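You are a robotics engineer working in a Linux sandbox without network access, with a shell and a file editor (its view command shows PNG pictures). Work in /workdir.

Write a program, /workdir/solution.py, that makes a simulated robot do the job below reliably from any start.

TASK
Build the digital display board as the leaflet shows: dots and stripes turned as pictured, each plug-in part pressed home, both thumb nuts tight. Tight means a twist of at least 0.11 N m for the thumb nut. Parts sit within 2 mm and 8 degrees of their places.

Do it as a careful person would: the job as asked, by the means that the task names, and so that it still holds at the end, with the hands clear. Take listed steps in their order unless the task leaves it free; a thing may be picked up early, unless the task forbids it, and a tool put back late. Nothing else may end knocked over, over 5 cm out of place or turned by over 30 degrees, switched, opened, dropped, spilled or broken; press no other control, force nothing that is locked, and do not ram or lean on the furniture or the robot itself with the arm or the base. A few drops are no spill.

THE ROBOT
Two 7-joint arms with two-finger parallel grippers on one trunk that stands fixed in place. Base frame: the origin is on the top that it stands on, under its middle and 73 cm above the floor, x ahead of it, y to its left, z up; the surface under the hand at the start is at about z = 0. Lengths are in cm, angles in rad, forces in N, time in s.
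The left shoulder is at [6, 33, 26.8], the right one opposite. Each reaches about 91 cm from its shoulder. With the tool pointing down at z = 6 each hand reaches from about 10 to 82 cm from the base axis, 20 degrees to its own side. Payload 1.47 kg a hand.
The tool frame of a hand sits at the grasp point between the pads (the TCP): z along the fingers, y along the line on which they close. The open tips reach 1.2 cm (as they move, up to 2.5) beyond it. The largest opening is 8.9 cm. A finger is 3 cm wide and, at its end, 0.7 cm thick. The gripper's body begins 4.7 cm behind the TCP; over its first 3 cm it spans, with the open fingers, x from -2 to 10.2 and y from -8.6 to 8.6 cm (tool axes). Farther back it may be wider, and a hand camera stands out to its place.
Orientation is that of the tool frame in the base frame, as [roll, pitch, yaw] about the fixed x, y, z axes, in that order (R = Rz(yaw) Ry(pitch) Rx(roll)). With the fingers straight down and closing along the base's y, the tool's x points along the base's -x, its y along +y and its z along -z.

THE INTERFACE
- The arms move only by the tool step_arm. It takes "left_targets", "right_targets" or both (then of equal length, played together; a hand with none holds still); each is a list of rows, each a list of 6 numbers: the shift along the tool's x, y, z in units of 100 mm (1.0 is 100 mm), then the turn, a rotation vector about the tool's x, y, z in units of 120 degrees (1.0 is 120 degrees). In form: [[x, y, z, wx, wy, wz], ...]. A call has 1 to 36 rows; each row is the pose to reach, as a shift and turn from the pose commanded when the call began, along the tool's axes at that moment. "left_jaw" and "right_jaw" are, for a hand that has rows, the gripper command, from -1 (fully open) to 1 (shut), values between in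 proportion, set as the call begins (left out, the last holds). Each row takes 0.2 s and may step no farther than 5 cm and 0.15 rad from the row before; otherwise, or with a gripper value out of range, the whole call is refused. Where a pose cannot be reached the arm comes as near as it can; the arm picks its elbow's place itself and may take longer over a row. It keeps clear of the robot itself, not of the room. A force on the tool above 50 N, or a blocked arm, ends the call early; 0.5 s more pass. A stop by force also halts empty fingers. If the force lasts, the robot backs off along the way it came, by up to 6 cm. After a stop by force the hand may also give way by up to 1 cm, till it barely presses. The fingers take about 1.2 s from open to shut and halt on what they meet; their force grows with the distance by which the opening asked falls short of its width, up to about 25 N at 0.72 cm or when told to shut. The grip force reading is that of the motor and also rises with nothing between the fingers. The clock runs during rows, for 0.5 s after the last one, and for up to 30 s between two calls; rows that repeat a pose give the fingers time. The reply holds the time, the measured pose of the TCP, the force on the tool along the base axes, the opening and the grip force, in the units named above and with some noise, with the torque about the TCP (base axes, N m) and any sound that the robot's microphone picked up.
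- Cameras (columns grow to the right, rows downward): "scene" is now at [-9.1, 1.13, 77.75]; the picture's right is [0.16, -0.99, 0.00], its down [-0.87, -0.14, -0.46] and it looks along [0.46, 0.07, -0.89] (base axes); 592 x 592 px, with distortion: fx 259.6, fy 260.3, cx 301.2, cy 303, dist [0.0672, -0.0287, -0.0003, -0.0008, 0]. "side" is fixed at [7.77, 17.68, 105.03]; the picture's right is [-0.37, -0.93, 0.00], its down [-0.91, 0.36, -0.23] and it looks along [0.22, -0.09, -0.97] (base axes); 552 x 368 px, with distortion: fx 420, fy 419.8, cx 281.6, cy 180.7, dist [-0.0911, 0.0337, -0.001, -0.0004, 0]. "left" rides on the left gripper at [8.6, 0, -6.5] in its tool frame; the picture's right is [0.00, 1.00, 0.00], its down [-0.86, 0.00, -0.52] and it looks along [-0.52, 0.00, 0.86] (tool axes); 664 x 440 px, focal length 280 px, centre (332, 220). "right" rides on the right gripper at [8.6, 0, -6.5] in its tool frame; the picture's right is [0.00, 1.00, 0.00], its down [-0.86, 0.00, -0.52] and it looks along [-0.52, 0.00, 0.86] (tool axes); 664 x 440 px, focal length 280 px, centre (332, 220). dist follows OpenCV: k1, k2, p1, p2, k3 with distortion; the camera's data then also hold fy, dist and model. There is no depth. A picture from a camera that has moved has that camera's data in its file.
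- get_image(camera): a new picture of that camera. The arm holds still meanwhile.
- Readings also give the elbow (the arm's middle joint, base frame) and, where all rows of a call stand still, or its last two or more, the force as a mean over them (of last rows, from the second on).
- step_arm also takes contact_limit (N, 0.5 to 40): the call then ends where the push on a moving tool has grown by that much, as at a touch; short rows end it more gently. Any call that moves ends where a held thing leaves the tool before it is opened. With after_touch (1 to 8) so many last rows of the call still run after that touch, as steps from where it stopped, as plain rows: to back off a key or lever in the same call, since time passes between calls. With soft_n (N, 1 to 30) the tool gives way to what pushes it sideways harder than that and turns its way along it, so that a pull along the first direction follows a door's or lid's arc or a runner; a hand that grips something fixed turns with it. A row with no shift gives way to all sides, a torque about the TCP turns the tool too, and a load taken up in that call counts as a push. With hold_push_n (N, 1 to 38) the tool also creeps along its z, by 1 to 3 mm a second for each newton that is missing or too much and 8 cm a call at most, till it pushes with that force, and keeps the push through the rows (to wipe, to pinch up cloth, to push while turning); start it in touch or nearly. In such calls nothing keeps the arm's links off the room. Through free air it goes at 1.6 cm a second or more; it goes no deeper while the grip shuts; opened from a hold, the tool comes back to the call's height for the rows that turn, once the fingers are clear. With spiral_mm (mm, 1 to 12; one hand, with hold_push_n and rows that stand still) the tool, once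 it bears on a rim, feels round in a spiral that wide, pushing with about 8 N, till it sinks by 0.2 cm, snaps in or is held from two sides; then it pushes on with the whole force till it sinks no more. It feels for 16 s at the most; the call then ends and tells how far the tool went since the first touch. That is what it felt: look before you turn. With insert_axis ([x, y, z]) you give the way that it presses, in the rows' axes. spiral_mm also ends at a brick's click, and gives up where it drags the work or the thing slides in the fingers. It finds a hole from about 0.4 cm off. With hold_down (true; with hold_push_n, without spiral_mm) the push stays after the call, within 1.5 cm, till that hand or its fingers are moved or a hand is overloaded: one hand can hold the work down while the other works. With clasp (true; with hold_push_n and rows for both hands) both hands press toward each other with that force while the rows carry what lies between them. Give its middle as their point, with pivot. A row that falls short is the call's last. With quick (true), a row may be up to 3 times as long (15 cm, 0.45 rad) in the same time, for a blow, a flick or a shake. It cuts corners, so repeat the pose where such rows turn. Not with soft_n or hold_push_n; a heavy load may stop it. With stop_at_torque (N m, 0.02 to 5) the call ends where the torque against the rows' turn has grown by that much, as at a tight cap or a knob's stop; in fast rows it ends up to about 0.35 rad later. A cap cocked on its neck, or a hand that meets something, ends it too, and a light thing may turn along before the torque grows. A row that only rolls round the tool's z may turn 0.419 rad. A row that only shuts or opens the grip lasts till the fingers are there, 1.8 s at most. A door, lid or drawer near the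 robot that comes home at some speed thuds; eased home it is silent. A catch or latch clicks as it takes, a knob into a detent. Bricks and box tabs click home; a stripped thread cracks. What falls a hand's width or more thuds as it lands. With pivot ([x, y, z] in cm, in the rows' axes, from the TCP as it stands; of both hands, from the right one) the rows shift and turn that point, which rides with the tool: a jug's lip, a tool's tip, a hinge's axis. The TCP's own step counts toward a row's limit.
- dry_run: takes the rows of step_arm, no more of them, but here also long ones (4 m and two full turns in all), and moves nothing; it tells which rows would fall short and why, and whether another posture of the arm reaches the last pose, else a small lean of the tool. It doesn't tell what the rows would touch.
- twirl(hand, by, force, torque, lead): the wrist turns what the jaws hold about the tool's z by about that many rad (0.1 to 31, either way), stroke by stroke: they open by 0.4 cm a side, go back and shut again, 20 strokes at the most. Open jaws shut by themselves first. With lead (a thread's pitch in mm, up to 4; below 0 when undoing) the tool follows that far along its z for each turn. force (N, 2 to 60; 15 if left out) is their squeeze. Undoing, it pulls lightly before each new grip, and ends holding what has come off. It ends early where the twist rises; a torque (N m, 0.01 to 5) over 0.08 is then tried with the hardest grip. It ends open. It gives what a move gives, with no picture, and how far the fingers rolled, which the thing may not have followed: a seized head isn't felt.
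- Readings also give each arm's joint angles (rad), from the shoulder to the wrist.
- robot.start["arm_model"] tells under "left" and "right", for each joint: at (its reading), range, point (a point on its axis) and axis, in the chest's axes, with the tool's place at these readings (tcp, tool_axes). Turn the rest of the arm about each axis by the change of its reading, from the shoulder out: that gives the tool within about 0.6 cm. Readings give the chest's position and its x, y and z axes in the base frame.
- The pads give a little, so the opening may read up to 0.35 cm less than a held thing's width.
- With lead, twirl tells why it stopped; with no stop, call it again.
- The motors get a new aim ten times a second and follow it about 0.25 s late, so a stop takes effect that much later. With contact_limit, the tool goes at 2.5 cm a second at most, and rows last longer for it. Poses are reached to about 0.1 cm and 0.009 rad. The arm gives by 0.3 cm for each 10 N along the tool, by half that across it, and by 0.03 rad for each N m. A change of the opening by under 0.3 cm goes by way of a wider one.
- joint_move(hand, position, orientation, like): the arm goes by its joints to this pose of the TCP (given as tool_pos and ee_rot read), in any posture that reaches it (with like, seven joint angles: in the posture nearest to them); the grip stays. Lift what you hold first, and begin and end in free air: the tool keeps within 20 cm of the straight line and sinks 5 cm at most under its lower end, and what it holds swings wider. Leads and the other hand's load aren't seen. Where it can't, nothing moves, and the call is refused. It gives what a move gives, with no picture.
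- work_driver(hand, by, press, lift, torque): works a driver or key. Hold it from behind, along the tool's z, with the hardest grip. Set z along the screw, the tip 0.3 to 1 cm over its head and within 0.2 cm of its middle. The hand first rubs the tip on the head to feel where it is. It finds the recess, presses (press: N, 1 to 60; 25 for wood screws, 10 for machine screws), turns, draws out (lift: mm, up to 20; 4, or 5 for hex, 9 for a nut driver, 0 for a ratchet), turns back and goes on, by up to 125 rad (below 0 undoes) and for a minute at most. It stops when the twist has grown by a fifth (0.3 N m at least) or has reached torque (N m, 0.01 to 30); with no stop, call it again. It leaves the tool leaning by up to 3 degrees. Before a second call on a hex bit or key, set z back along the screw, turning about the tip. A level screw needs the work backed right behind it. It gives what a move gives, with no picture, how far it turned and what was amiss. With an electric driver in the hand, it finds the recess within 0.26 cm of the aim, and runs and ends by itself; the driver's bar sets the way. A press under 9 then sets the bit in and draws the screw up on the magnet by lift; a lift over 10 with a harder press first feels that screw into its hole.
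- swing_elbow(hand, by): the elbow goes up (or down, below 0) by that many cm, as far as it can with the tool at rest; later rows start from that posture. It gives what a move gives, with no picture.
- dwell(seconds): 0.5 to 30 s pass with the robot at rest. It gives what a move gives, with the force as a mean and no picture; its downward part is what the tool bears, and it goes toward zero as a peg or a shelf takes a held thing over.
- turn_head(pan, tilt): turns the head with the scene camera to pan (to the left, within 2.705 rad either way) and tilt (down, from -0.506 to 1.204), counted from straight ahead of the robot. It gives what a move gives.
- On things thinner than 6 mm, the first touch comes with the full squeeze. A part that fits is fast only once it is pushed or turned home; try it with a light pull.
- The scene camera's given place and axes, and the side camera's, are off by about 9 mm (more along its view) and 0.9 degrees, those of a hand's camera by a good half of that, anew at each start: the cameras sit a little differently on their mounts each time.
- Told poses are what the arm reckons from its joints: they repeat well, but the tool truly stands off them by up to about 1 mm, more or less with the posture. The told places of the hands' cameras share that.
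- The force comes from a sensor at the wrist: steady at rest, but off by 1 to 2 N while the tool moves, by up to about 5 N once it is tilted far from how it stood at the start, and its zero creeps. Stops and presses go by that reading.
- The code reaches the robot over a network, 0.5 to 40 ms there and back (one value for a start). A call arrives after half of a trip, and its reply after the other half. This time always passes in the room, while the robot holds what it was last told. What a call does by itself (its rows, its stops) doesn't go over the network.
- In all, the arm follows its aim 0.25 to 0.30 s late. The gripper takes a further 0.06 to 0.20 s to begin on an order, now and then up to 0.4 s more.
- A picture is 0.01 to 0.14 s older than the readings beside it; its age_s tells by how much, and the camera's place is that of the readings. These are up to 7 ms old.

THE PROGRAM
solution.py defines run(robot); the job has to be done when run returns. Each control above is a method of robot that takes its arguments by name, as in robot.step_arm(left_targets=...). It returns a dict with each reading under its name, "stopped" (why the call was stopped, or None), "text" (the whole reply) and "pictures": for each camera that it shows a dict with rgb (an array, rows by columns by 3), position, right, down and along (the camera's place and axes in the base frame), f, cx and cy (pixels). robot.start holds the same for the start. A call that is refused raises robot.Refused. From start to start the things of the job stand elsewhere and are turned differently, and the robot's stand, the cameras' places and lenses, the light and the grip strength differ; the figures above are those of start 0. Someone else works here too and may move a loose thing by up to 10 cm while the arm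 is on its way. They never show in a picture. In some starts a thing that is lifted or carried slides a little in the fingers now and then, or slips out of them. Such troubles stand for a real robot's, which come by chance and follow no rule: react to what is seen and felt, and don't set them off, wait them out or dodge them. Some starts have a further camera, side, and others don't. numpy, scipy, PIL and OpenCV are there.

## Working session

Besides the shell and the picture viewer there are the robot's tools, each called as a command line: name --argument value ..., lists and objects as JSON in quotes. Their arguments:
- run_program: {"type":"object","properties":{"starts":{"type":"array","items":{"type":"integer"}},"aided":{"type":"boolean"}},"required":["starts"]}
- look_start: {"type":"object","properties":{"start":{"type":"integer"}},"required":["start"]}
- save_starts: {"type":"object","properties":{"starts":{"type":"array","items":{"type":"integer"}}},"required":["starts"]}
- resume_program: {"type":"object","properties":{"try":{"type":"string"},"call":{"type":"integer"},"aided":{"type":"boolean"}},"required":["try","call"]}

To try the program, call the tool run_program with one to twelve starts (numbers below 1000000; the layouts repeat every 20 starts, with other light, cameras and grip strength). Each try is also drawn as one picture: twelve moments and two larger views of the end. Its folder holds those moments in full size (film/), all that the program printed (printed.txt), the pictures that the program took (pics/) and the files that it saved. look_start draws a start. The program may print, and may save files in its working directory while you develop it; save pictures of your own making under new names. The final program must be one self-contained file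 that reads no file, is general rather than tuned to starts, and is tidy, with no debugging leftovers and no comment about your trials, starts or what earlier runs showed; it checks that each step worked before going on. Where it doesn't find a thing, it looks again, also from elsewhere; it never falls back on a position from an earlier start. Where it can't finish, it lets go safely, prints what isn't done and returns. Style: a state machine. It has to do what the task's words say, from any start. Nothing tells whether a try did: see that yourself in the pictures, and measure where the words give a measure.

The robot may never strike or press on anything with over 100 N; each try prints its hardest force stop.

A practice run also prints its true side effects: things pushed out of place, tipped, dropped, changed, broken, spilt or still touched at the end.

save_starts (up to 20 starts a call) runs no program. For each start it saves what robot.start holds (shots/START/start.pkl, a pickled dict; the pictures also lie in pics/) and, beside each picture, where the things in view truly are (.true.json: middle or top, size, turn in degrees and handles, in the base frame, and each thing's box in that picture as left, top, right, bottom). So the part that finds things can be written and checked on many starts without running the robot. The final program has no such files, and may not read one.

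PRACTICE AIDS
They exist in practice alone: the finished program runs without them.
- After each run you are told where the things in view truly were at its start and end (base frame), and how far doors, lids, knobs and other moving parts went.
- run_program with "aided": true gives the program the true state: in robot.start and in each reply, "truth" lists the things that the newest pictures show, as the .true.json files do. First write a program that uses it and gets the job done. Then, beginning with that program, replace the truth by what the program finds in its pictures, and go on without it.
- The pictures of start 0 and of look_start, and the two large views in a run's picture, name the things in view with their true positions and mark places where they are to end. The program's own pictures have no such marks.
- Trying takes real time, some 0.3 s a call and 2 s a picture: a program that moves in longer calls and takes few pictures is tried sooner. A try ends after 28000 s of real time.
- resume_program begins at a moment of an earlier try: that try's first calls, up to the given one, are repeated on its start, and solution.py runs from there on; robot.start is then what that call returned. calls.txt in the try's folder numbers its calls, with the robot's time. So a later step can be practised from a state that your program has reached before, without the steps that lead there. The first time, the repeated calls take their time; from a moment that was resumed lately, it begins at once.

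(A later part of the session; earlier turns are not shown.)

```bash
cd /workdir && cat src/i_parts.py src/j_grasp.py
```

```text
# ----------------------------------------------------------------------------
# Finding the parts
# ----------------------------------------------------------------------------

SMALL_KINDS = [kind for kind in KINDS.values() if kind.name != "pane"]
PART_PAINTS = {PAINTS.index(paint) for kind in SMALL_KINDS for solid in kind.body.solids for paint in solid.paints}
PART_COSTS = COSTS[[look_of(paint, upward) for paint in PART_PAINTS for upward in (0, 1)]].min(0)
BELIEVABLE = 0.7


@dataclass(eq=False)
class Part:
    """A part as the pictures show it: `score` tells of its colours, `match` of those per pixel, `share` of its edges."""

    kind: Kind
    pose: np.ndarray
    leaning: bool = False
    score: float = 0.0
    match: float = 0.0
    share: float = 0.0

    middle = property(lambda self: apply(self.pose, self.kind.middle))
    thing = property(lambda self: (self.kind.shape, self.pose))
    belief = property(lambda self: self.match * self.share * (2 if self.kind.name == "cell" and self.share > 0.4 else 1))
    merit = property(lambda self: self.score * (0.5 + self.share) * (0.9 if self.leaning else 1))

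    def overlaps(self, other):
        points = apply(inv(other.pose) @ self.pose, self.kind.body.skin(0.3)[0])
        return np.mean(other.kind.body.distance(points) < -0.05) > 0.1 or np.linalg.norm(self.middle - other.middle) < 0.4


class Relief:
    """The height of the things on the table, on a fine grid."""

    STEP, UNIT, CORNER, SIZE = 0.1, 0.025, np.array([-8.0, -68.0]), np.array([800, 1300])

    def __init__(self, things, under=None):
        self.heights = np.zeros(self.SIZE, np.uint8) if under is None else under.heights.copy()
        self.widened = {0: self.heights}
        for shape, T in things:
            for solid in shape.solids:
                if not solid.flat:
                    self._add(apply(T, solid.corners), solid.normals @ T[:3, :3].T, solid.offsets, T[:3, 3])

    def _add(self, corners, normals, offsets, origin):
        cells = (corners[:, :2] - self.CORNER) / self.STEP
        low, high = np.maximum(np.floor(cells.min(0)), 0).astype(int), np.minimum(np.ceil(cells.max(0)) + 1, self.SIZE).astype(int)
        if (high <= low).any():
            return
        mask = np.zeros(high - low, np.uint8)
        cv2.fillConvexPoly(mask, cv2.convexHull(np.round((cells - low)[:, ::-1] * 8).astype(np.int32)), 1, shift=3)
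        places = (np.argwhere(mask) + low) * self.STEP + self.CORNER
        up = normals[:, 2] > 0.2
        tops = (((offsets + normals @ origin)[up] - places @ normals[up, :2].T) / normals[up, 2]).min(1)
        window = self.heights[low[0]:high[0], low[1]:high[1]]
        window[mask > 0] = np.maximum(window[mask > 0], np.round(np.minimum(tops, corners[:, 2].max()) / self.UNIT).clip(0, 255))

    def cells(self, points):
        i, j = (np.clip((points[..., k] - self.CORNER[k]) / self.STEP + 0.5, 0, self.SIZE[k] - 1).astype(np.int32) for k in (0, 1))
        return i * np.int32(self.SIZE[1]) + j

    def over(self, cells, margin):
        """The greatest height within the margin round each cell; the least for a margin below 0."""
        n = round(margin / self.STEP)
        if n not in self.widened:
            brush = cv2.getStructuringElement(cv2.MORPH_ELLIPSE if abs(n) < 7 else cv2.MORPH_RECT, (2 * abs(n) + 1,) * 2)
            self.widened[n] = (cv2.dilate if n > 0 else cv2.erode)(self.heights, brush)
        return self.widened[n].ravel()[cells] * np.float32(self.UNIT)

    def at(self, points, margin=0.0):
        return self.over(self.cells(points), margin)

    def under_balls(self, centres, radii):
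        """How far each of the spheres (... x k x 3) is above the things."""
        cells = self.cells(centres)
        return np.stack([centres[..., k, 2] - np.maximum(self.over(cells[..., k], np.ceil(1.2 * r) / 2) + r, self.over(cells[..., k], np.ceil(r)) + 0.7 * r)
                         for k, r in enumerate(radii)], -1)


def best_views(views, point, radius, count):
    """The views that show the most of what lies round the point."""
    ring = point + np.c_[circle(0, 0, radius, 8), np.zeros(8)]
    worth = np.array([view.sees(ring).mean() ** 2 / np.sum((view.eye[:3, 3] - point) ** 2) for view in views])
    return [views[i] for i in np.argsort(-worth)[:count] if worth[i] >= 0.15 * worth.max()]


def around(things, point, radius):
    return [(shape, T) for shape, T in things if shape.distance(apply(inv(T), point)) < radius]


def lying_poses(kind, rest, point):
    """Poses of a part in one of its rests, round about a point of the surface that bears it."""
    upright = abs(rest[2, 2]) > 0.99
    turns = [0] if kind.round and upright else np.arange(0, 360 if not upright or kind.spins == 1 else 180, 20 if kind.body.radius < 1.6 else 15)
    steps = np.linspace(-0.5, 0.5, 3 if kind.body.radius < 1.3 else 5) * kind.body.radius
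    poses = np.repeat([pose(point, rot(Z, turn)) @ rest for turn in turns], len(steps) ** 2, 0)
    poses[:, :2, 3] += np.tile([(x, y) for x in steps for y in steps], (len(turns), 1))
    return poses


def lookalikes(kind, T, leaning):
    """The poses in which the part's body fills the same room as at T; unless it leans, only those that rest as T does."""
    turns = range(0, 360 // kind.spins, 15 if kind.round else 180)
    flips = [np.eye(3), rot(np.cross(T[2, :3], Z) + 1e-6 * X, 180) @ rot(Z, 180) if kind.round else rot(X, 180)][:2 - kind.flips]
    poses = np.array([T @ kind.turned(flip @ rot(Z, turn)) for turn in turns for flip in flips])
    return poses if leaning else poses[np.abs(poses[:, 2, 2] - T[2, 2]) < 0.2]


def play_of(kind, T, leaning, shift, turn):
    """How a part may move from T: a round one that lies on its side may also roll."""
    if leaning:
        return free(shift, turn)
    rolls = kind.round and kind.pins and abs(T[2, 2]) < 0.1
    return np.vstack([level(shift, turn), np.r_[0, 0, 0, turn * T[:3, 2]]])[:3 + bool(rolls)]


def weighed(views, kind, T, leaning, share):
    (score,), (area,) = likeness(views, kind.shape, T, min(0.07 * max(1, kind.body.radius / 3), 0.2), shaded=True)
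    return Part(kind, T, leaning, score, score / (area + 1), share)


def fitted(views, kind, T, leaning, others):
    """The part that fits the pictures best near the pose T, either resting as in T or leaning on something."""
    play = play_of(kind, T, leaning, 0.2, 0.25 / max(kind.body.radius, 2))
    step = 0.2 * max(1, kind.body.radius / 4)
    T = climb(lambda poses: likeness(views, kind.body, poses, step)[0], T, apply(T, kind.middle), play, 7 if leaning else 4, 64 if leaning else 40)
    T = snug(views, kind.body, T, play / 2, (3, 2.5), others)[0]
    poses = lookalikes(kind, T, leaning)
    parts = []
    for T in poses[np.argsort(-likeness(views, kind.shape, poses, step / 2.5, shaded=True)[0])[:1 if kind.round else 2]]:
        T, share = snug(views, kind.body, T, play_of(kind, T, leaning, 0.1, 0.1), (2, 1.5), others)
        parts.append(weighed(views, kind, T, leaning, share))
    return max(parts, key=lambda part: part.merit)


def recognise(views, kinds, point, relief, others):
    """The parts that may explain the pictures round a point, the best first."""
    floors = {round(float(relief.at(point, margin)), 1) for margin in (-0.8, 0, 0.8)}
    starts = []
    for kind in kinds:
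        for rest in kind.rests:
            for floor in floors:
                poses = lying_poses(kind, rest, np.r_[point[:2], floor])
                scores = likeness(views[:3], kind.body, poses, 0.3 if kind.body.radius < 1.5 else 0.42)[0]
                starts.append((scores.max(), kind, poses[scores.argmax()]))
    starts = sorted(starts, key=lambda start: -start[0])[:5]
    starts = [(kind, T) for score, kind, T in starts if score > 0.6 * starts[0][0]]
    parts = [fitted(views, kind, T, False, others) for kind, T in starts]
    if any(shape.distance(apply(inv(T), point)) < 2 for shape, T in others):
        parts += [fitted(views, kind, T, True, others) for kind, T in starts[:2]]
    return sorted(parts, key=lambda part: -part.merit)


def plan_round(centre, length, width):
    return centre * [1, 1, 0] + np.stack(np.meshgrid(np.arange(-length, length, 0.25), np.arange(-width, width, 0.25), [0.0], indexing="ij"), -1)[:, :, 0]


class Table:
    """What is known of the things on the table."""

    def __init__(self, board):
        self.fixtures = {BOARD: board}
        self.loose, self.seated = [], {}

    board = property(lambda self: self.fixtures[BOARD])
    parts = property(lambda self: self.loose + [Part(seat.kind, self.board @ place) for seat, place in self.seated.items()])

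    def things(self, without=()):
        parts = sorted((part for part in self.parts if part not in without), key=lambda part: part.middle[2])
        return list(self.fixtures.items()) + [part.thing for part in parts]

    def relief(self, without=()):
        return Relief([thing for thing in self.things(without) if thing[0] is not LEAFLET])

    def find_fixtures(self, views):
        for shape, model, headings in ((LEAFLET, LEAFLET, range(-40, 41, 4)), (FOAM, FOAM, range(0, 360, 5)), (RACK, FULL_RACK, range(0, 360, 5))):
            self.fixtures.pop(shape, None)
            for view in views:
                view.expect(self.things())
            T, share = seek(views, model, headings)
            if share > 0.25:
                self.fixtures[shape] = T
        self.fixtures = dict(sorted(self.fixtures.items(), key=lambda item: item[0] is not LEAFLET))

    def adjust_fixture(self, shape, views, shift=0.15):
        """Fit a fixture to new pictures, since each arm and posture has its own small error."""
        T = self.fixtures[shape]
        others = [part.thing for part in self.parts if shape.distance(apply(inv(T), part.middle)) < 2]
        T, share = snug(views, shape, T, level(shift, 0.005), (5, 3, 2, 1.5), others)
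        if share > 0.3:
            self.fixtures[shape] = T
        return share

    def _admit(self, part):
        if part.belief < BELIEVABLE or any(part.overlaps(other) for other in self.parts):
            return False
        self.loose.append(part)
        return True

    def _expect(self, views):
        for view in views:
            view.expect(list(self.fixtures.items()))
            for part in self.parts:
                view.overlook(part.kind.shape.solids, part.pose)

    def find_at_home(self, views):
        """Look for parts where the rack keeps them."""
        for name, home in HOMES.items():
            kind = KINDS[name]
            if RACK in self.fixtures and not any(part.kind is kind for part in self.parts):
                T = self.fixtures[RACK] @ home
                near = best_views(views, T[:3, 3], kind.body.radius / 2, 4)
                self._expect(near)
                self._admit(fitted(near, kind, T, name != "pane", [(RACK, self.fixtures[RACK])]))

    def find_parts(self, views, places, kinds=SMALL_KINDS, least=1.2):
        """Add the parts that the views show at the places (n x m x 3), wherever the known things leave pixels unexplained."""
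        self._expect(views)
        ground = Relief([thing for thing in self.fixtures.items() if thing[0] is not LEAFLET])
        points = places + (ground.at(places)[..., None] + 0.65) * Z
        lookups = []
        for view in views:
            at = view.offsets(view.project(points))
            weight = ~view.blocked.ravel()[at] * (20 / np.linalg.norm(points - view.eye[:3, 3], axis=2)) ** 4
            lookups.append((view, at, weight.astype(np.float32)))
        untried = (STAND.distance(points) > 0.6) & (points[..., 0] > 1)
        seen = sum(weight for *_, weight in lookups) + 0.1
        for _ in range(4 + places.size // 4000):
            odd = sum(weight * np.clip(view.ground.ravel()[at] - PART_COSTS[view.bins.ravel()[at]], -2, 4) for view, at, weight in lookups)
            odd = cv2.GaussianBlur(odd / seen, (0, 0), 1.3) * untried
            if odd.max() < least:
                break
            point = points.reshape(-1, 3)[odd.argmax()]
            untried &= np.linalg.norm(points - point, axis=2) > 0.8
            found = recognise(best_views(views, point, 1.0, 4), kinds, point, ground, around(self.things(), point, 4))
            if found and self._admit(found[0]):
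                for view in views:
                    view.overlook(found[0].kind.shape.solids, found[0].pose)

    def review(self, views, part, afresh=False):
        """Fit a known part to new pictures; `afresh` also weighs its other rests. Gives None and forgets it if it's gone."""
        self.loose.remove(part)
        self._expect(views)
        others = around(self.things(), part.middle, 2 + part.kind.body.radius)
        found = [fitted(views, part.kind, part.pose, part.leaning, others)]
        if part.kind in SMALL_KINDS and (afresh or found[0].belief < 1.2):
            ground = Relief([thing for thing in self.fixtures.items() if thing[0] is not LEAFLET])
            found += recognise(views, [part.kind] if found[0].belief > 1.5 else SMALL_KINDS, part.middle, ground, others)
        best = max(found, key=lambda part: part.merit)
        return best if self._admit(best) else None

# ----------------------------------------------------------------------------
# Choosing how to hold a part
# ----------------------------------------------------------------------------

WIDE_GAP, TIGHT_GAP = 0.45, 0.22
REGRASP = 3.0


def finger_points(width, gap):
    """Points over the room that the fingers take up while they shut on a width from a gap on each side."""
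    back = np.array([0.3, 0.6, 0.9, 1.3, 1.8, 2.4, 3.0])
    plate = [(x, 0) for x in np.linspace(-1.55, 1.55, 11)] + [(x, z) for x in (-1.55, 1.55) for z in back]
    rib = [(x, z) for x in (-0.8, 0, 0.8) for z in (1.1, 1.9, 2.8)]
    link = [(x, z) for x in (-2, 0, 2) for z in (4.0, 5.2)]
    layers = [(plate, y) for y in np.linspace(0.04, gap + 0.62, 4)] + [(rib, gap + 1), (rib, gap + 1.32), (link, 0.3), (link, gap + 1.6)]
    return np.float32([(x, side * (width / 2 + y), fingertip(width) - z) for outline, y in layers for x, z in outline for side in (-1, 1)])


def awkwardness(R):
    """What it costs to work with the tool's axes so (... x 3 x 3); infinite if the hand would lie on the table."""
    lean, tilt = np.degrees(np.arctan2(R[..., 2, 0], -R[..., 2, 2])), np.degrees(np.arcsin(np.abs(R[..., 2, 1]).clip(0, 1)))
    cost = np.where(lean > 0, lean / 65, lean / 36) ** 2 + (tilt / 22) ** 2
    return np.where((lean > -39) & (lean < 76) & (tilt < 46), cost, np.inf)


class Grip:
    """One way of turning the hand to a part, with all the places for the pads on it that hold it."""

    def __init__(self, kind, closing, approach, width, face, area):
        self.width = width
        self.axes = np.array([np.cross(closing, approach), closing, approach]).T
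        aside, deep = np.stack(np.meshgrid(np.arange(-2.1, 2.11, 0.3), np.arange(-1.5, 2.3, 0.1))).reshape(2, -1, 1)
        inside, behind = 1.45 - np.abs(face @ self.axes[:, 0] - aside), deep - 0.1 - face @ approach
        covered = (inside > 0) & (behind > 0) & (inside + behind > 0.15)
        held = area * covered.mean(1)
        keep = (held > min(0.1, 0.4 * area)) & (behind.min(1) < 0.7)
        covered, aside, deep, held = covered[keep] / covered[keep].sum(1, keepdims=True), aside[keep], deep[keep], held[keep]
        self.places = kind.middle + aside * self.axes[:, 0] + (deep - fingertip(width)) * approach
        self.patches = covered @ face
        self.spans = np.sqrt(np.maximum(covered @ np.sum(face ** 2, 1) - np.sum(self.patches ** 2, 1), 0)) + 0.12
        self.costs = 4 * np.exp(-held / min(0.45, 0.6 * area)) + 0.5 * np.exp(-held / 1.5) + 0.25 * np.abs(aside[:, 0])

    def tool(self, i):
        return pose(self.places[i], self.axes)

    def leverage(self, T):
        """What it costs that a push from above, with the part at T, turns it in the fingers."""
        return (np.linalg.norm(self.patches @ T[:2, :3].T, axis=1) / self.spans) ** 2

    def crowding(self, T, relief, gap, among=None):
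        """What it costs, for each place of the pads, that the hand comes near things with the part at T."""
        R, places = T[:3, :3] @ self.axes, apply(T, self.places).astype(np.float32)
        fingers = finger_points(self.width, gap) @ R.T.astype(np.float32)
        cost = np.full(len(places), np.inf)
        left = np.flatnonzero((places[:, 2] + fingers[:, 2].min() > 0.07) & (True if among is None else among))
        for points in (fingers[np.argsort(fingers[:, 2])[:100:6]], fingers):
            points = places[left, None] + points
            cells = relief.cells(points)
            clear = (points[..., 2] - relief.over(cells, 0.1)).min(1)
            left, points, cells, clear = (values[clear > 0.07] for values in (left, points, cells, clear))
        near = sum(weight * ((points[..., 2] - relief.over(cells, margin)).min(1) < 0.05) for margin, weight in ((0.2, 1.0), (0.3, 0.6), (0.5, 0.3)))
        balls = HAND_BALLS[:-HAND_TIPS]
        body = relief.under_balls(places[left, None] + balls[:, :3] @ R.T, balls[:, 3]).min(1)
        cost[left] = np.where(body > 0.25, near + 8 * np.maximum(0, 0.2 - clear) + 0.8 * np.maximum(0, 1.3 - body), np.inf)
        return cost


def grips_for(kind, roll):
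    """All the ways to turn the hand to a part; those across a round one start from `roll` degrees."""
    def spots(half):
        n = max(3, min(round(half / 0.04), 24))
        return (np.arange(n) + 0.5) * 2 * half / n - half

    grips = []
    for turn in range(0, 360 // kind.spins, 15 if kind.round else 90):
        R = rot(Z, turn + roll)
        width, breadth = np.abs(R[:2, :2].T) @ kind.size[:2] if not kind.round else (kind.size[0], 0.35)
        face = np.array([a * R[:, 1] + z * Z for a in ([0] if kind.round else spots(breadth / 2)) for z in spots(kind.half[2])])
        if width < FULL_OPENING - 2:
            leans = [0] if kind.name == "pane" else np.arange(0, 360, 7.5)
            grips += [(R[:, 0], rot(R[:, 0], lean) @ -Z, width, face, breadth * kind.size[2]) for lean in leans]
    if kind.name == "cell":
        face = np.array([(x, y, 0) for x in spots(1) for y in spots(1) if x * x + y * y < 1])
        grips.append((Z, -Y, kind.size[2], face, np.pi))
    return grips


@dataclass
class Move:
    """An arm takes a part from one pose to another with the tool at `hold` in the part's frame."""

    cost: float
    arm: Arm
    hold: np.ndarray
    width: float
    gap: float
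    start: np.ndarray
    goal: np.ndarray


def way_out(T):
    """The direction nearest to straight up in which open fingers at T slide off what is between them."""
    return unit(Z - T[2, 1] * T[:3, 1])


class Planner:
    """Finds the next move for a loose part."""

    def __init__(self, rig, table, part):
        self.rig, self.table, self.kind = rig, table, part.kind
        self.relief = table.relief(without=[part])
        self.pose, self.roll = part.pose, 0.0
        if self.kind.round and abs(part.pose[2, 2]) < 0.97:
            self.roll = wrap(heading(part.pose[2, :2]) - 90, 15)
            if not self.kind.pins:
                self.pose, self.roll = part.pose @ self.kind.turned(rot(Z, self.roll)), 0.0
        self.starts = np.array([self.pose @ T for T in self.kind.same])
        self.ways = grips_for(self.kind, self.roll)
        self.axes = np.array([[np.cross(closing, approach), closing, approach] for closing, approach, *_ in self.ways]).transpose(0, 2, 1)
        self._grips = {}

    def grip(self, i):
        if i not in self._grips:
            self._grips[i] = Grip(self.kind, *self.ways[i])
        return self._grips[i]

    def _end(self, grip, poses, costs, relief, gaps, among=None):
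        """For one end of a move: (pose, gap) of each way to stand there, and the costs of these for each place of the pads."""
        ends = [(k, gap) for k in np.flatnonzero(costs < costs.min() + 1.5) for gap in gaps]
        rows = [costs[k] + grip.crowding(poses[k], relief, gap, among) + (gap < gaps[0]) for k, gap in ends]
        return [(poses[k], gap) for k, gap in ends], np.array(rows)

    def best_move(self, starts, goals, extras=0.0, arms=(None,), limit=12.0, reliefs=None):
        """The cheapest move from one of the starts to one of the goals, or None. Without arms, reach is left out."""
        picks, puts = (awkwardness(np.array(poses)[None, :, :3, :3] @ self.axes[:, None]) for poses in (starts, goals))
        puts = puts + extras
        bounds = picks.min(1) + puts.min(1)
        best = None
        for i in np.argsort(bounds):
            if bounds[i] + 0.8 > limit:
                break
            grip = self.grip(i)
            first, first_costs = self._end(grip, starts, picks[i], (reliefs or [self.relief])[0], (WIDE_GAP, TIGHT_GAP))
            first_costs += grip.costs
            open_places = first_costs.min(0) + puts[i].min() < limit
            if not open_places.any():
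                continue
            last, last_costs = self._end(grip, goals, puts[i], (reliefs or [self.relief])[-1], (TIGHT_GAP,), open_places)
            last_costs += [grip.leverage(T) for T, _ in last]
            for arm in arms:
                move = self._reached(arm, grip, (first, last), (first_costs.copy(), last_costs.copy()), limit)
                if move:
                    best, limit = move, move.cost - (0.5 if arm else 0)
        return best

    def _reached(self, arm, grip, ends, costs, limit):
        """The cheapest move with this grip that the arm can make. Reach is worked out only where it may matter."""
        checked = set(), set()
        while True:
            total = costs[0].min(0) + costs[1].min(0) + (0.4 if arm and arm is not self.rig.busy else 0)
            j = total.argmin()
            if total[j] >= limit:
                return None
            rows = [cost[:, j].argmin() for cost in costs]
            pending = [side for side in (0, 1) if arm and rows[side] not in checked[side]]
            if not pending:
                (start, gap), (goal, _) = ends[0][rows[0]], ends[1][rows[1]]
                return Move(total[j], arm, grip.tool(j), grip.width, gap, start, goal)
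            side = pending[0]
            T = ends[side][rows[side]][0]
            alike = [k for k, (other, _) in enumerate(ends[side]) if np.array_equal(other, T)]
            checked[side].update(alike)
            costs[side][alike] += 0.35 * arm.reach_cost(T @ grip.tool(j))

    def seat_goals(self, seat):
        T = self.table.board @ seat.place
        lifts = [0] + [seat.drop] * bool(seat.drop)
        return [shifted(T, lift * Z) @ same for lift in lifts for same in self.kind.same], np.repeat(2.0 * (np.array(lifts) > 0), len(self.kind.same))

    def to_seat(self, seat, arms, limit=12.0):
        return self.best_move(self.starts, *self.seat_goals(seat), arms, limit)

    def resting(self, rest, spot=(0, 0, 0), turn=0.0):
        """The poses of the part in a rest at a spot that are all the same for the work."""
        rolls = self.kind.round and self.kind.pins
        turns = [self.kind.turned(rot(Z, a - self.roll)) for a in range(0, 360, 15)] if rolls else self.kind.same
        return [pose(spot, rot(Z, turn)) @ rest @ T for T in turns]

    def prospects(self, seat):
        """For each firm rest on a bare table: the cost of all the moves from there to the seat, and the first of them."""
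        bare = Relief([])
        rests = [(rest, 0.3 / firmness) for rest, firmness in zip(self.kind.rests, self.kind.firmness) if firmness > 0.15]
        few = slice(None, None, 6 if self.kind.round and self.kind.pins else 1)
        moves = [self.best_move(self.resting(rest)[few], *self.seat_goals(seat), reliefs=(bare, self.relief)) for rest, _ in rests]
        direct = [(move.cost + shaky, move, rest) for move, (rest, shaky) in zip(moves, rests) if move]
        found = list(direct)
        for move, (rest, shaky) in zip(moves, rests):
            if direct and not move:
                goals = [T for *_, other in direct for T in self.resting(other)[few]]
                extras = np.repeat([cost for cost, *_ in direct], len(goals) // len(direct))
                move = self.best_move(self.resting(rest)[few], goals, extras, limit=22, reliefs=(bare,))
                found += [(move.cost + REGRASP + shaky, move, rest)] if move else []
        return found

    def free_spots(self, count=4):
        """Bare places on the table with room for a hand, the roomiest and nearest first."""
        board = self.table.board[:3, 3]
        spots = PLAN[::3, ::3].reshape(-1, 3)
        spots = spots[(spots[:, 0] > 13) & (spots[:, 0] < board[0] + 12) & (np.abs(spots[:, 1] - board[1]) < 42)]
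        room = sum(self.relief.at(spots, margin) == 0 for margin in (3, 4, 5, 7)) * (self.relief.at(spots, 3) == 0)
        worth = room + np.minimum(self.rig.room.distance(spots + 2 * Z), 16) / 3 - np.linalg.norm(spots - self.pose[:3, 3], axis=1) / 15
        worth[room == 0] = -np.inf
        chosen = []
        while len(chosen) < count and np.isfinite(worth.max()):
            chosen.append(spots[worth.argmax()])
            worth[np.linalg.norm(spots - chosen[-1], axis=1) < 9] = -np.inf
        return chosen

    def to_table(self, seat, arms, limit=np.inf):
        """The best move to a bare spot from where the part gets to its seat, with the cost of all the moves."""
        options = []
        for later, following, rest in self.prospects(seat):
            first = self.best_move(self.starts, self.resting(rest), reliefs=(self.relief, Relief([])))
            if first and first.cost + REGRASP + later < limit:
                options.append((first.cost + REGRASP + later, later, first, following, rest))
        for _, later, first, following, rest in sorted(options, key=lambda option: option[0])[:3]:
            for spot in self.free_spots():
                places = [pose(spot, rot(Z, turn)) for turn in range(0, 360, 30)]
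                strains = [self._strain(T @ following.start @ following.hold, following.width, self.rig.arms.values())
                           + self._strain(T @ first.goal @ first.hold, first.width, arms) for T in places]
                for k in np.argsort(strains)[:2]:
                    move = np.isfinite(strains[k]) and self.best_move(self.starts, self.resting(rest, spot, 30 * k), 0.0, arms)
                    if move:
                        move.cost += REGRASP + later
                        return move if move.cost < limit else None
        return None

    def _strain(self, T, width, arms):
        balls = HAND_BALLS[:-HAND_TIPS]
        fingers = apply(T, finger_points(width, WIDE_GAP))
        if self.relief.under_balls(apply(T, balls[:, :3]), balls[:, 3]).min() < 0.6 or (fingers[:, 2] < self.relief.at(fingers, 0.5)).any():
            return np.inf
        return min(arm.reach_cost(T) for arm in arms)

    def next_move(self, seat, arms):
        """The move to the seat, or else the one that turns or shifts the part first; None if there is neither."""
        direct = self.to_seat(seat, arms)
        if direct and direct.cost < 7.5:
            return direct, True
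        staged = self.to_table(seat, arms, direct.cost + 2 if direct else np.inf)
        return (staged, False) if staged else (direct, True)
```

```bash
cd /workdir && cat exp/log.py exp/data.py exp/e7.py exp/t_parts.py exp/t_cal.py exp/learn.py exp/gmm.py dev.py show.py lib.py; ls runs | tr '\n' ' '; df -h /workdir | tail -1
```

```text
import pickle as _pickle
class Logged:
    """dev only: prints every call, keeps the data of every picture"""
    def __init__(s,robot):
        s._r=robot; s.start=dict(robot.start)
        if 'arm_model' not in s.start:
            s.start['arm_model']=_pickle.load(open('/workdir/shots/0/start.pkl','rb'))['arm_model']
        s.start['pictures']=dict(s.start.get('pictures') or {})
        for k in ('left','right'):
            if k not in s.start['pictures']: s.start['pictures'][k]=robot.get_image(camera=k)['pictures'][k]
        _pickle.dump({k:v for k,v in s.start.items()},open('start.pkl','wb'))
        s.Refused=robot.Refused; s.meta=[]; s.last=robot.start; s.tag=''; s.n=0; s.t0=time.time()
    def say(s,*a):
        with open('log.txt','a') as f: print(*a,file=f)
    def __getattr__(s,name):
        def f(**kw):
            try: r=getattr(s._r,name)(**kw)
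            except s.Refused as e:
                s.say('   REFUSED',name,e); raise
            s.n+=1
            if name=='get_image':
                c=kw['camera']; p=dict(r['pictures'][c]); p.pop('rgb'); L=s.last
                s.meta.append(dict(p,cam=c,tag=s.tag,call=s.n,T={k:pose(L[k+'_tool_pos'],Rotation.from_euler('xyz',L[k+'_ee_rot']).as_matrix()) for k in ('left','right')},w={k:L[k+'_opening'] for k in ('left','right')},q={k:L[k+'_joint angles'] for k in ('left','right')},truth=r.get('truth')))
                _pickle.dump(s.meta,open('meta.pkl','wb')); s.say(f'   #{s.n} pic {len(s.meta)-1} {c} {s.tag}')
            elif 't' in r:
                s.last=r; h=kw.get('hand') or ('left' if 'left_targets' in kw else 'right' if 'right_targets' in kw else s.__dict__.get('h','right')); s.h=h
                extra=[l for l in r['text'].split('\n') if not l.startswith(('t:','left_','right_','chest','head','left joints','right joints','hardest'))]
                o={k:(round(v,2) if isinstance(v,float) else v) for k,v in kw.items() if not k.endswith('targets') and k not in ('hand','position','orientation','like')}
                s.say(f"   #{s.n} {r['t']:.1f} {name[:5]} {h[0]} {len(kw.get(h+'_targets',[]))} {o or ''} p={r[h+'_tool_pos']} F={r[h+'_ft_force']} w={r[h+'_opening']} g={r[h+'_gripper_force']}",r['stopped'] or '',' | '.join(x for x in extra if x!=r['stopped']))
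            return r
        return f
from lib import *
from dev import *
cv2.setNumThreads(1)
RUN={s:14 if s in (0,13) else 15 if s<10 else 16 for s in range(20)}
class FakeRig:
    def __init__(s,st):
        s.reading=dict(st); s.room=s.busy=s.relief=None; s.arms={n:Arm(s,n) for n in ('left','right')}
def views_of(run,start,tags=None,rig=None):
    st=pickle.load(open(rundir(run,start)+'/start.pkl','rb')); rig=rig or FakeRig(st); V=[]
    for m in load(run,start):
        if tags and not any(t in m['tag'] for t in tags): continue
        for k in ('left','right'): rig.reading[k+'_joint angles']=m['q'][k]
        a=rig.arms[m['cam']]; v=View(m,a.camera,m['w'][m['cam']],a.balls_in_sight()); v.tag,v.cam,v.truth,v.T=m['tag'],m['cam'],m['truth'],m['T'][m['cam']]; V.append(v)
    return rig,st,V
def overlay(v,items,k=1,centre=None,half=None,gain=.8,mask=False):
    im=cv2.resize(v.rgb[:,:,::-1],None,fx=k,fy=k,interpolation=cv2.INTER_CUBIC); im=(255*(im/255)**gain).astype('u1')
    if mask: im[cv2.resize(v.blocked.astype('u1'),None,fx=k,fy=k,interpolation=0)>0,0]=160
    for sh,T in items:
        o=Outline(v,sh,T,1.5)
        for u in v.project(apply(T,o.points)): cv2.circle(im,tuple(int(round(x)) for x in (u+0.5)*k-0.5),0,(255,255,0),-1)
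    if half: im=cv2.getRectSubPix(im,(2*half*k,2*half*k),tuple(float(x) for x in (v.project(np.array(centre,float))+.5)*k))
    return im[::-1,::-1].copy()
def err6(E): return np.r_[E[:3,3],np.degrees(rotvec(E[:3,:3]))]
def calibrated(s,tags=None):
    cal=pickle.load(open('/workdir/exp/cal.pkl','rb'))[s]
    st=pickle.load(open(rundir(RUN[s],s)+'/start.pkl','rb')); rig=FakeRig(st)
    for n,a in rig.arms.items(): a.camera.error,_,a.camera.finger_error=cal[n]
    rig,st,V=views_of(RUN[s],s,tags,rig)
    B=pose((cal['left'][1][:3,3]+cal['right'][1][:3,3])/2,rot(Z,-90))
    return rig,st,V,B
def all_truth(V):
    out={}
    for v in V:
        for t in v.truth or []: out[(t['name'],tuple(np.round(t['centre'],0)))]=t
    return list(out.values())
def run(robot):
    cv2.setNumThreads(1)
    rb=Logged(robot); rig=Rig(rb); L,R=rig.arms['left'],rig.arms['right']
    B=rough_board(list(rb.start['pictures'].values())); b=B[:3,3]
    rig.room=room_shape(b,[pose([b[0]+14,y,0]) for y in (-42,0,42)])
    def first(a,options,**o):
        options=sorted(((a.reach_cost(T)+np.linalg.norm(rotvec((inv(a.aim)@T)[:3,:3])),i,T) for i,T in enumerate(options)))
        for c,i,T in options[:4]:
            if not np.isfinite(c): break
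            try: a.travel(T,**o); return True
            except Trouble as e: print('trouble',e)
        print('none'); return False
    def park(a):
        s=1 if a is L else -1
        first(a,[pose([x,y,26],downward(sd)) for x in (26,30) for y in ((min(39,b[1]+38),) if a is L else (-42,)) for sd in (-30,0,30)],width=0)
    park(R)
    for a,s in ((L,1),(R,-1)):
        T=pose([b[0],b[1],10.5],downward(0)); q=a.best_postures([T])[0][0]
        sides=sorted([0,90,180,270],key=lambda sd:wrap(q[6]+np.radians(sd)*np.sign(a.chain.frames(q[None])[0,6,:3,:3]@a.chain.axes[6])[2],2*np.pi))
        rb.tag='calib'
        for i,sd in enumerate(sides):
            try: a.travel(pose(T[:3,3],downward(sd)),width=8.89 if i<3 else 0); a.stay(3); a.look()
            except Trouble as e: print('calib trouble',sd,e)
        rb.tag='survey'
        for u,v in ((7,11),(22,11),(37,11),(37,-11),(22,-11),(7,-11)):
            p=[max(17,b[0]+v),b[1]+s*u,0]
            if first(a,[looking(p,22,sd,ln,31-ln) for sd in (-120,-90,-60,60,90,120) for ln in (25,)],width=0): a.look()
        park(a)
    print('done',rig.reading['t'])
from data import *
import sys
NAME={'digit module':'digit','colon module':'colon','orange relay':'relay','buzzer module':'buzzer','white fuse':'fuse','coin cell':'cell','white spacer':'spacer','red window pane':'pane'}
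def short(n): return NAME.get(n) or ('nut' if 'nut' in n else 'red cap' if 'red' in n else 'yellow cap' if 'yellow' in n else n)
FIX={'leaflet':LEAFLET,'board':BOARD,'foam':FOAM,'rack':RACK}
def dump(tb,f): pickle.dump(({n:tb.fixtures[sh] for n,sh in FIX.items() if sh in tb.fixtures},[(p.kind.name,p.pose,p.leaning,p.score,p.match,p.share) for p in tb.loose]),open(f,'wb'))
def undump(f):
    fx,ps=pickle.load(open(f,'rb')); tb=Table(fx['board']); tb.fixtures={FIX[n]:T for n,T in fx.items()}; tb.loose=[Part(KINDS[p[0]],*p[1:]) for p in ps]; return tb
if __name__=='__main__':
  for s in map(int,sys.argv[1:]):
    rig,st,V,B=calibrated(s); t=time.time(); tb=Table(B); tb.find_fixtures(V); tb.find_at_home(V); tb.find_parts(V,plan_round(B[:3,3],30,48)); P=tb.loose; dump(tb,f'exp/table{s}.pkl')
    TT=all_truth(V); line=[]; used=set()
    for x in TT:
        c=np.array(x['centre']); d=[np.linalg.norm(apply(p.pose,p.kind.shape.centre)-c) for p in P]; i=int(np.argmin(d)); p=P[i]; n=short(x['name'])
        if d[i]>1.5: line.append(f'MISS {n} {c}'); continue
        used.add(i); tilt=angle_between(p.pose[:3,2],Z); bad=p.kind.name!=n or d[i]>.35
        if n not in('fuse','cell','spacer','nut'):
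            bad|=abs(tilt-x['tilt'])>12 or (x['tilt']<60 and n not in('buzzer','red cap','yellow cap') and abs(wrap(heading(p.pose[:3,0])-x['yaw'],360/p.kind.spins))>12)
        if bad: line.append(f"{n}->{p.kind.name} d={d[i]:.1f} t={x['tilt']}/{tilt:.0f} y={x['yaw']}/{heading(p.pose[:3,0]):.0f} m={p.match:.1f} s={p.share:.2f} {p.leaning:d}")
    small=('nut','red cap','yellow cap')
    print(s,round(time.time()-t),'s',f'min b{min(P[i].belief for i in used):.1f}','|',' | '.join(line),' extra:',' | '.join(f'{p.kind.name} {p.middle[0]:.0f},{p.middle[1]:.0f} m{p.match:.1f} s{p.share:.2f}' for i,p in enumerate(P) if i not in used and not (p.kind.name in small and p.belief>1)),[int(sum(p.kind.name==n and p.belief>1 for p in P)) for n in small],flush=True)
from data import *
import sys
out={}
for s in range(20):
    t=time.time(); rig,st,V=views_of(RUN[s],s,['calib']); B0=rough_board(list(st['pictures'].values())); line=f'{s:2d}'
    out[s]={}
    for n,a in rig.arms.items():
        B,f=calibrate(a.camera,[v for v in V if v.cam==n],B0); out[s][n]=(a.camera.error,B,a.camera.finger_error)
        line+=f' | {B[:2,3].round(2)} {heading(B[:3,0]):.2f} f={f:.2f} {err6(a.camera.error).round(1)} {a.camera.finger_error[:3,3].round(2)}'
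    print(line,round(time.time()-t,1),flush=True)
    if s==13: montage([overlay(v,[(BOARD,out[s][v.cam][1])],mask=True) for v in V[2:6]],'v/m.png',2,1,flip=False)
pickle.dump(out,open('exp/cal.pkl','wb'))
print(np.mean([np.r_[err6(c[0]),c[2][:3,3]] for o in out.values() for c in o.values()],0),np.std([np.r_[err6(c[0]),c[2][:3,3]] for o in out.values() for c in o.values()],0))
# gathers colour histograms per paint from the survey pictures
from t_parts import *
def gather(H,V,G,P,stride=3):
    for v in V:
        paints=v.expect(G)
        for p in P: v.overlook(p.kind.shape.solids,p.pose)
        flat=(cv2.erode(paints,np.ones((3,3),'u1'))==cv2.dilate(paints,np.ones((3,3),'u1')))&(v.bins!=BLIND)
        g=v.at_height(v.grid(1),0); flat&=(g[...,0]>2)&(g[...,0]<G[1][1][0,3]+25)&(abs(g[...,1]-G[1][1][1,3])<48)
        np.add.at(H,(paints[flat][::stride],v.bins[flat][::stride]),stride*.02)
        for p in P:
            if np.linalg.norm(p.middle-v.eye[:3,3])>32: continue
            pts,ar,pa=p.kind.shape.skin(.07); eye=apply(inv(p.pose),v.eye[:3,3]); d=np.linalg.norm(eye-pts,axis=1)
            w=np.maximum(0,np.sum(ar*(eye-pts),1))*280**2/d**3*~p.kind.shape.hides(pts,eye)
            for sh,T in G[1:]+[q.thing for q in P if q is not p and np.linalg.norm(q.middle-p.middle)<6]:
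                if np.linalg.norm(apply(T,sh.centre)-p.middle)<sh.radius+3: w*=~sh.hides(apply(inv(T)@p.pose,pts),apply(inv(T),v.eye[:3,3]))
            np.add.at(H,(look_of(pa,unit(ar)@p.pose[2,:3]),v.colours.ravel()[v.offsets(v.project(apply(p.pose,pts)))]),w)
def save(H,f): i=np.nonzero(H); np.savez(f,a=i[0].astype('u1'),b=i[1].astype('u2'),w=H[i])
if __name__=='__main__':
  for s in map(int,sys.argv[1:]):
    V,B,G=scene(s); H=np.zeros((3*len(PAINTS),BLIND+1),'f4'); P=[]
    for v in V: v.expect(G)
    found=[Part(KINDS[n],T,a,b) for n,T,a,b in pickle.load(open(f'exp/parts{s}.pkl','rb'))]
    for x in all_truth(V):
        k=KINDS[short(x['name'])]; c=np.array(x['centre'])
        if k.name=='pane': continue
        R=rot(Z,x['yaw'])@(rot(Y,90) if k.name=='fuse' else rot(X,90) if k.name=='cell' else np.eye(3)); near=best_views(V,c,1,4)
        if x['tilt']<2 or k.name in('fuse','cell'):
            T=pose(c,R)@pose(-k.shape.centre); T=snug(near,k.body,T,free(.1,.1) if x['tilt']>1 else [.1,.1,.05,0,0,.02],(2.5,2),others=G[1:])[0]
            P.append(judged(near,k,lookalikes(k,T,True)) if k.round and k.pins else Part(k,T))
        else: P+=[p for p in found if p.kind is k and k.round and np.linalg.norm(apply(p.pose,k.shape.centre)-c)<.3 and abs(angle_between(p.pose[:3,2],Z)-x['tilt'])<12]
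    for p in found:
        if p.kind.name in('nut','red cap','yellow cap') and p.match>1.5 and all(np.linalg.norm(p.middle-q.middle)>1 for q in P): P.append(p)
    gather(H,V,G,P); save(H,f'exp/hist{s}.npz')
from lib import *
import glob,re
H=np.zeros((3*len(PAINTS),BLIND+1))
for f in glob.glob('exp/hist*.npz'): d=np.load(f); np.add.at(H,(d['a'],d['b']),d['w'])
H=H[:,:-1].reshape(len(PAINTS),3,-1)
C=BIN_MIDDLE+BIN_SCALE*np.sinh((np.argwhere(np.ones(BINS))+.5-BINS/2)*BIN_STEP)
N={'wood':2,'pine':1,'pink':1,'green':3,'navy':2,'black':3,'metal':3,'mirror':3,'pins':3,'wire':3,'blue':3}
FIXED={'paper','print'}; out={}; odds=np.zeros((3,6))
for name,h in zip(PAINTS,H):
    if name in FIXED or h.sum()<100: out[name]=LOOKS[name]; continue
    L,b=np.nonzero(h>h.max()*1e-5); x=C[b][:,None]-SHADES; w=h[L,b]/h[L,b].sum(); n=N.get(name,2); best=None
    for seed in range(3):
        r=np.random.default_rng(seed); i=r.choice(len(x),n,p=w); mu=x[i,np.array([0,1,3])[L[i]]]; sd=np.tile([.1,.1,.3],(n,1)); pi=np.full(n,1/n)
        for it in range(30):
            d=np.exp(-.5*(((x[:,:,None]-mu)/sd)**2).sum(3))/sd.prod(1)*pi*SHADE_ODDS[L][:,:,None]; tot=d.sum((1,2))+1; ll=w@np.log(tot); g=d*(w/tot)[:,None,None]
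            pi=g.sum((0,1))+1e-9; mu=np.einsum('nsk,nsd->kd',g,x)/pi[:,None]; sd=np.sqrt(np.einsum('nsk,nskd->kd',g,(x[:,:,None]-mu)**2)/pi[:,None]+np.array([.02,.02,.07])**2); pi=pi/pi.sum()
        if best is None or ll>best[0]: best=ll,mu,sd,pi,g.sum(2)
    ll,mu,sd,pi,g=best; o=np.argsort(-pi); np.add.at(odds,L,g)
    out[name]=[tuple(float(round(v,2))+0. for v in np.r_[mu[i],sd[i],pi[i]]) for i in o if pi[i]>.01]
    print(name,int(h.sum()),round(ll,1),str(out[name]).replace('0.','.').replace(', ',','))
print(odds/odds.sum(1,keepdims=True))
s=open('src/e_view.py').read(); old=s[s.index('LOOKS = {'):s.index('PAINTS = list')]
def fmt(k,v):
    rows=[', '.join(str(b) for b in v[i:i+2]) for i in range(0,len(v),2)]
    return f'    "{k}": ['+(',\n'+' '*(len(k)+9)).join(rows)+'],\n'
open('src/e_view.py','w').write(s.replace(old,'LOOKS = {\n'+''.join(fmt(k,v) for k,v in out.items())+'}\n'))
import pickle,glob,cv2,numpy as np,os
def rundir(run,start=None):
    return glob.glob(f'/workdir/runs/{run:03d}_start'+('*' if start is None else str(start)))[0]
def load(run,start=None):
    d=rundir(run,start)
    meta=pickle.load(open(d+'/meta.pkl','rb'))
    files=[f for f in sorted(glob.glob(d+'/pics/*.png'),key=lambda f:int(os.path.basename(f).split('_')[0])) if not os.path.basename(f).startswith('000')]
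    files=files[len(files)-len(meta):]
    for m,f in zip(meta,files): m['file']=f; m['rgb']=cv2.imread(f)[:,:,::-1].copy()
    return meta
import sys,cv2,numpy as np
def montage(files,out,cols=2,scale=1.0,flip=True,crop=None):
    ims=[]
    for f in files:
        im=cv2.imread(f) if isinstance(f,str) else f
        if flip: im=im[::-1,::-1].copy()
        if crop: im=im[crop[1]:crop[3],crop[0]:crop[2]]
        im=cv2.resize(im,None,fx=scale,fy=scale,interpolation=cv2.INTER_CUBIC)
        if isinstance(f,str): cv2.putText(im,f.split('/')[-1][:-4],(4,16),0,0.5,(0,255,255),1)
        ims.append(im)
    h=max(i.shape[0] for i in ims); w=max(i.shape[1] for i in ims)
    ims=[cv2.copyMakeBorder(i,0,h-i.shape[0],0,w-i.shape[1],0) for i in ims]
    while len(ims)%cols: ims.append(np.zeros_like(ims[0]))
    cv2.imwrite(out,np.vstack([np.hstack(ims[i:i+cols]) for i in range(0,len(ims),cols)]))
if __name__=='__main__':
    import argparse
    a=argparse.ArgumentParser(); a.add_argument('f',nargs='+'); a.add_argument('-o',default='v/m.png'); a.add_argument('-c',type=int,default=2); a.add_argument('-s',type=float,default=1); a.add_argument('-n',action='store_true'); a.add_argument('-r')
    a=a.parse_args(); montage(a.f,a.o,a.c,a.s,not a.n,[int(x) for x in a.r.split(',')] if a.r else None)
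# dev: loads the sources into the caller's namespace
import glob as _g, os as _o
for _f in sorted(_g.glob('/workdir/src/[a-z]_*.py')):
    exec(compile(open(_f).read(),_f,'exec'))
np.set_printoptions(precision=3,suppress=True,linewidth=170)
from show import montage
002_start0 003_start0 004_start0 005_start0 006_start0 007_start0 008_start0 009_start0 010_start0 011_start0 012_start0 013_start20 013_start40 013_start60 014_start0 014_start13 015_start1 015_start2 015_start3 015_start4 015_start5 015_start6 015_start7 015_start8 015_start9 016_start10 016_start11 016_start12 016_start14 016_start15 016_start16 016_start17 016_start18 016_start19 /dev/vda        252G  2.1G   80G   3% /
```

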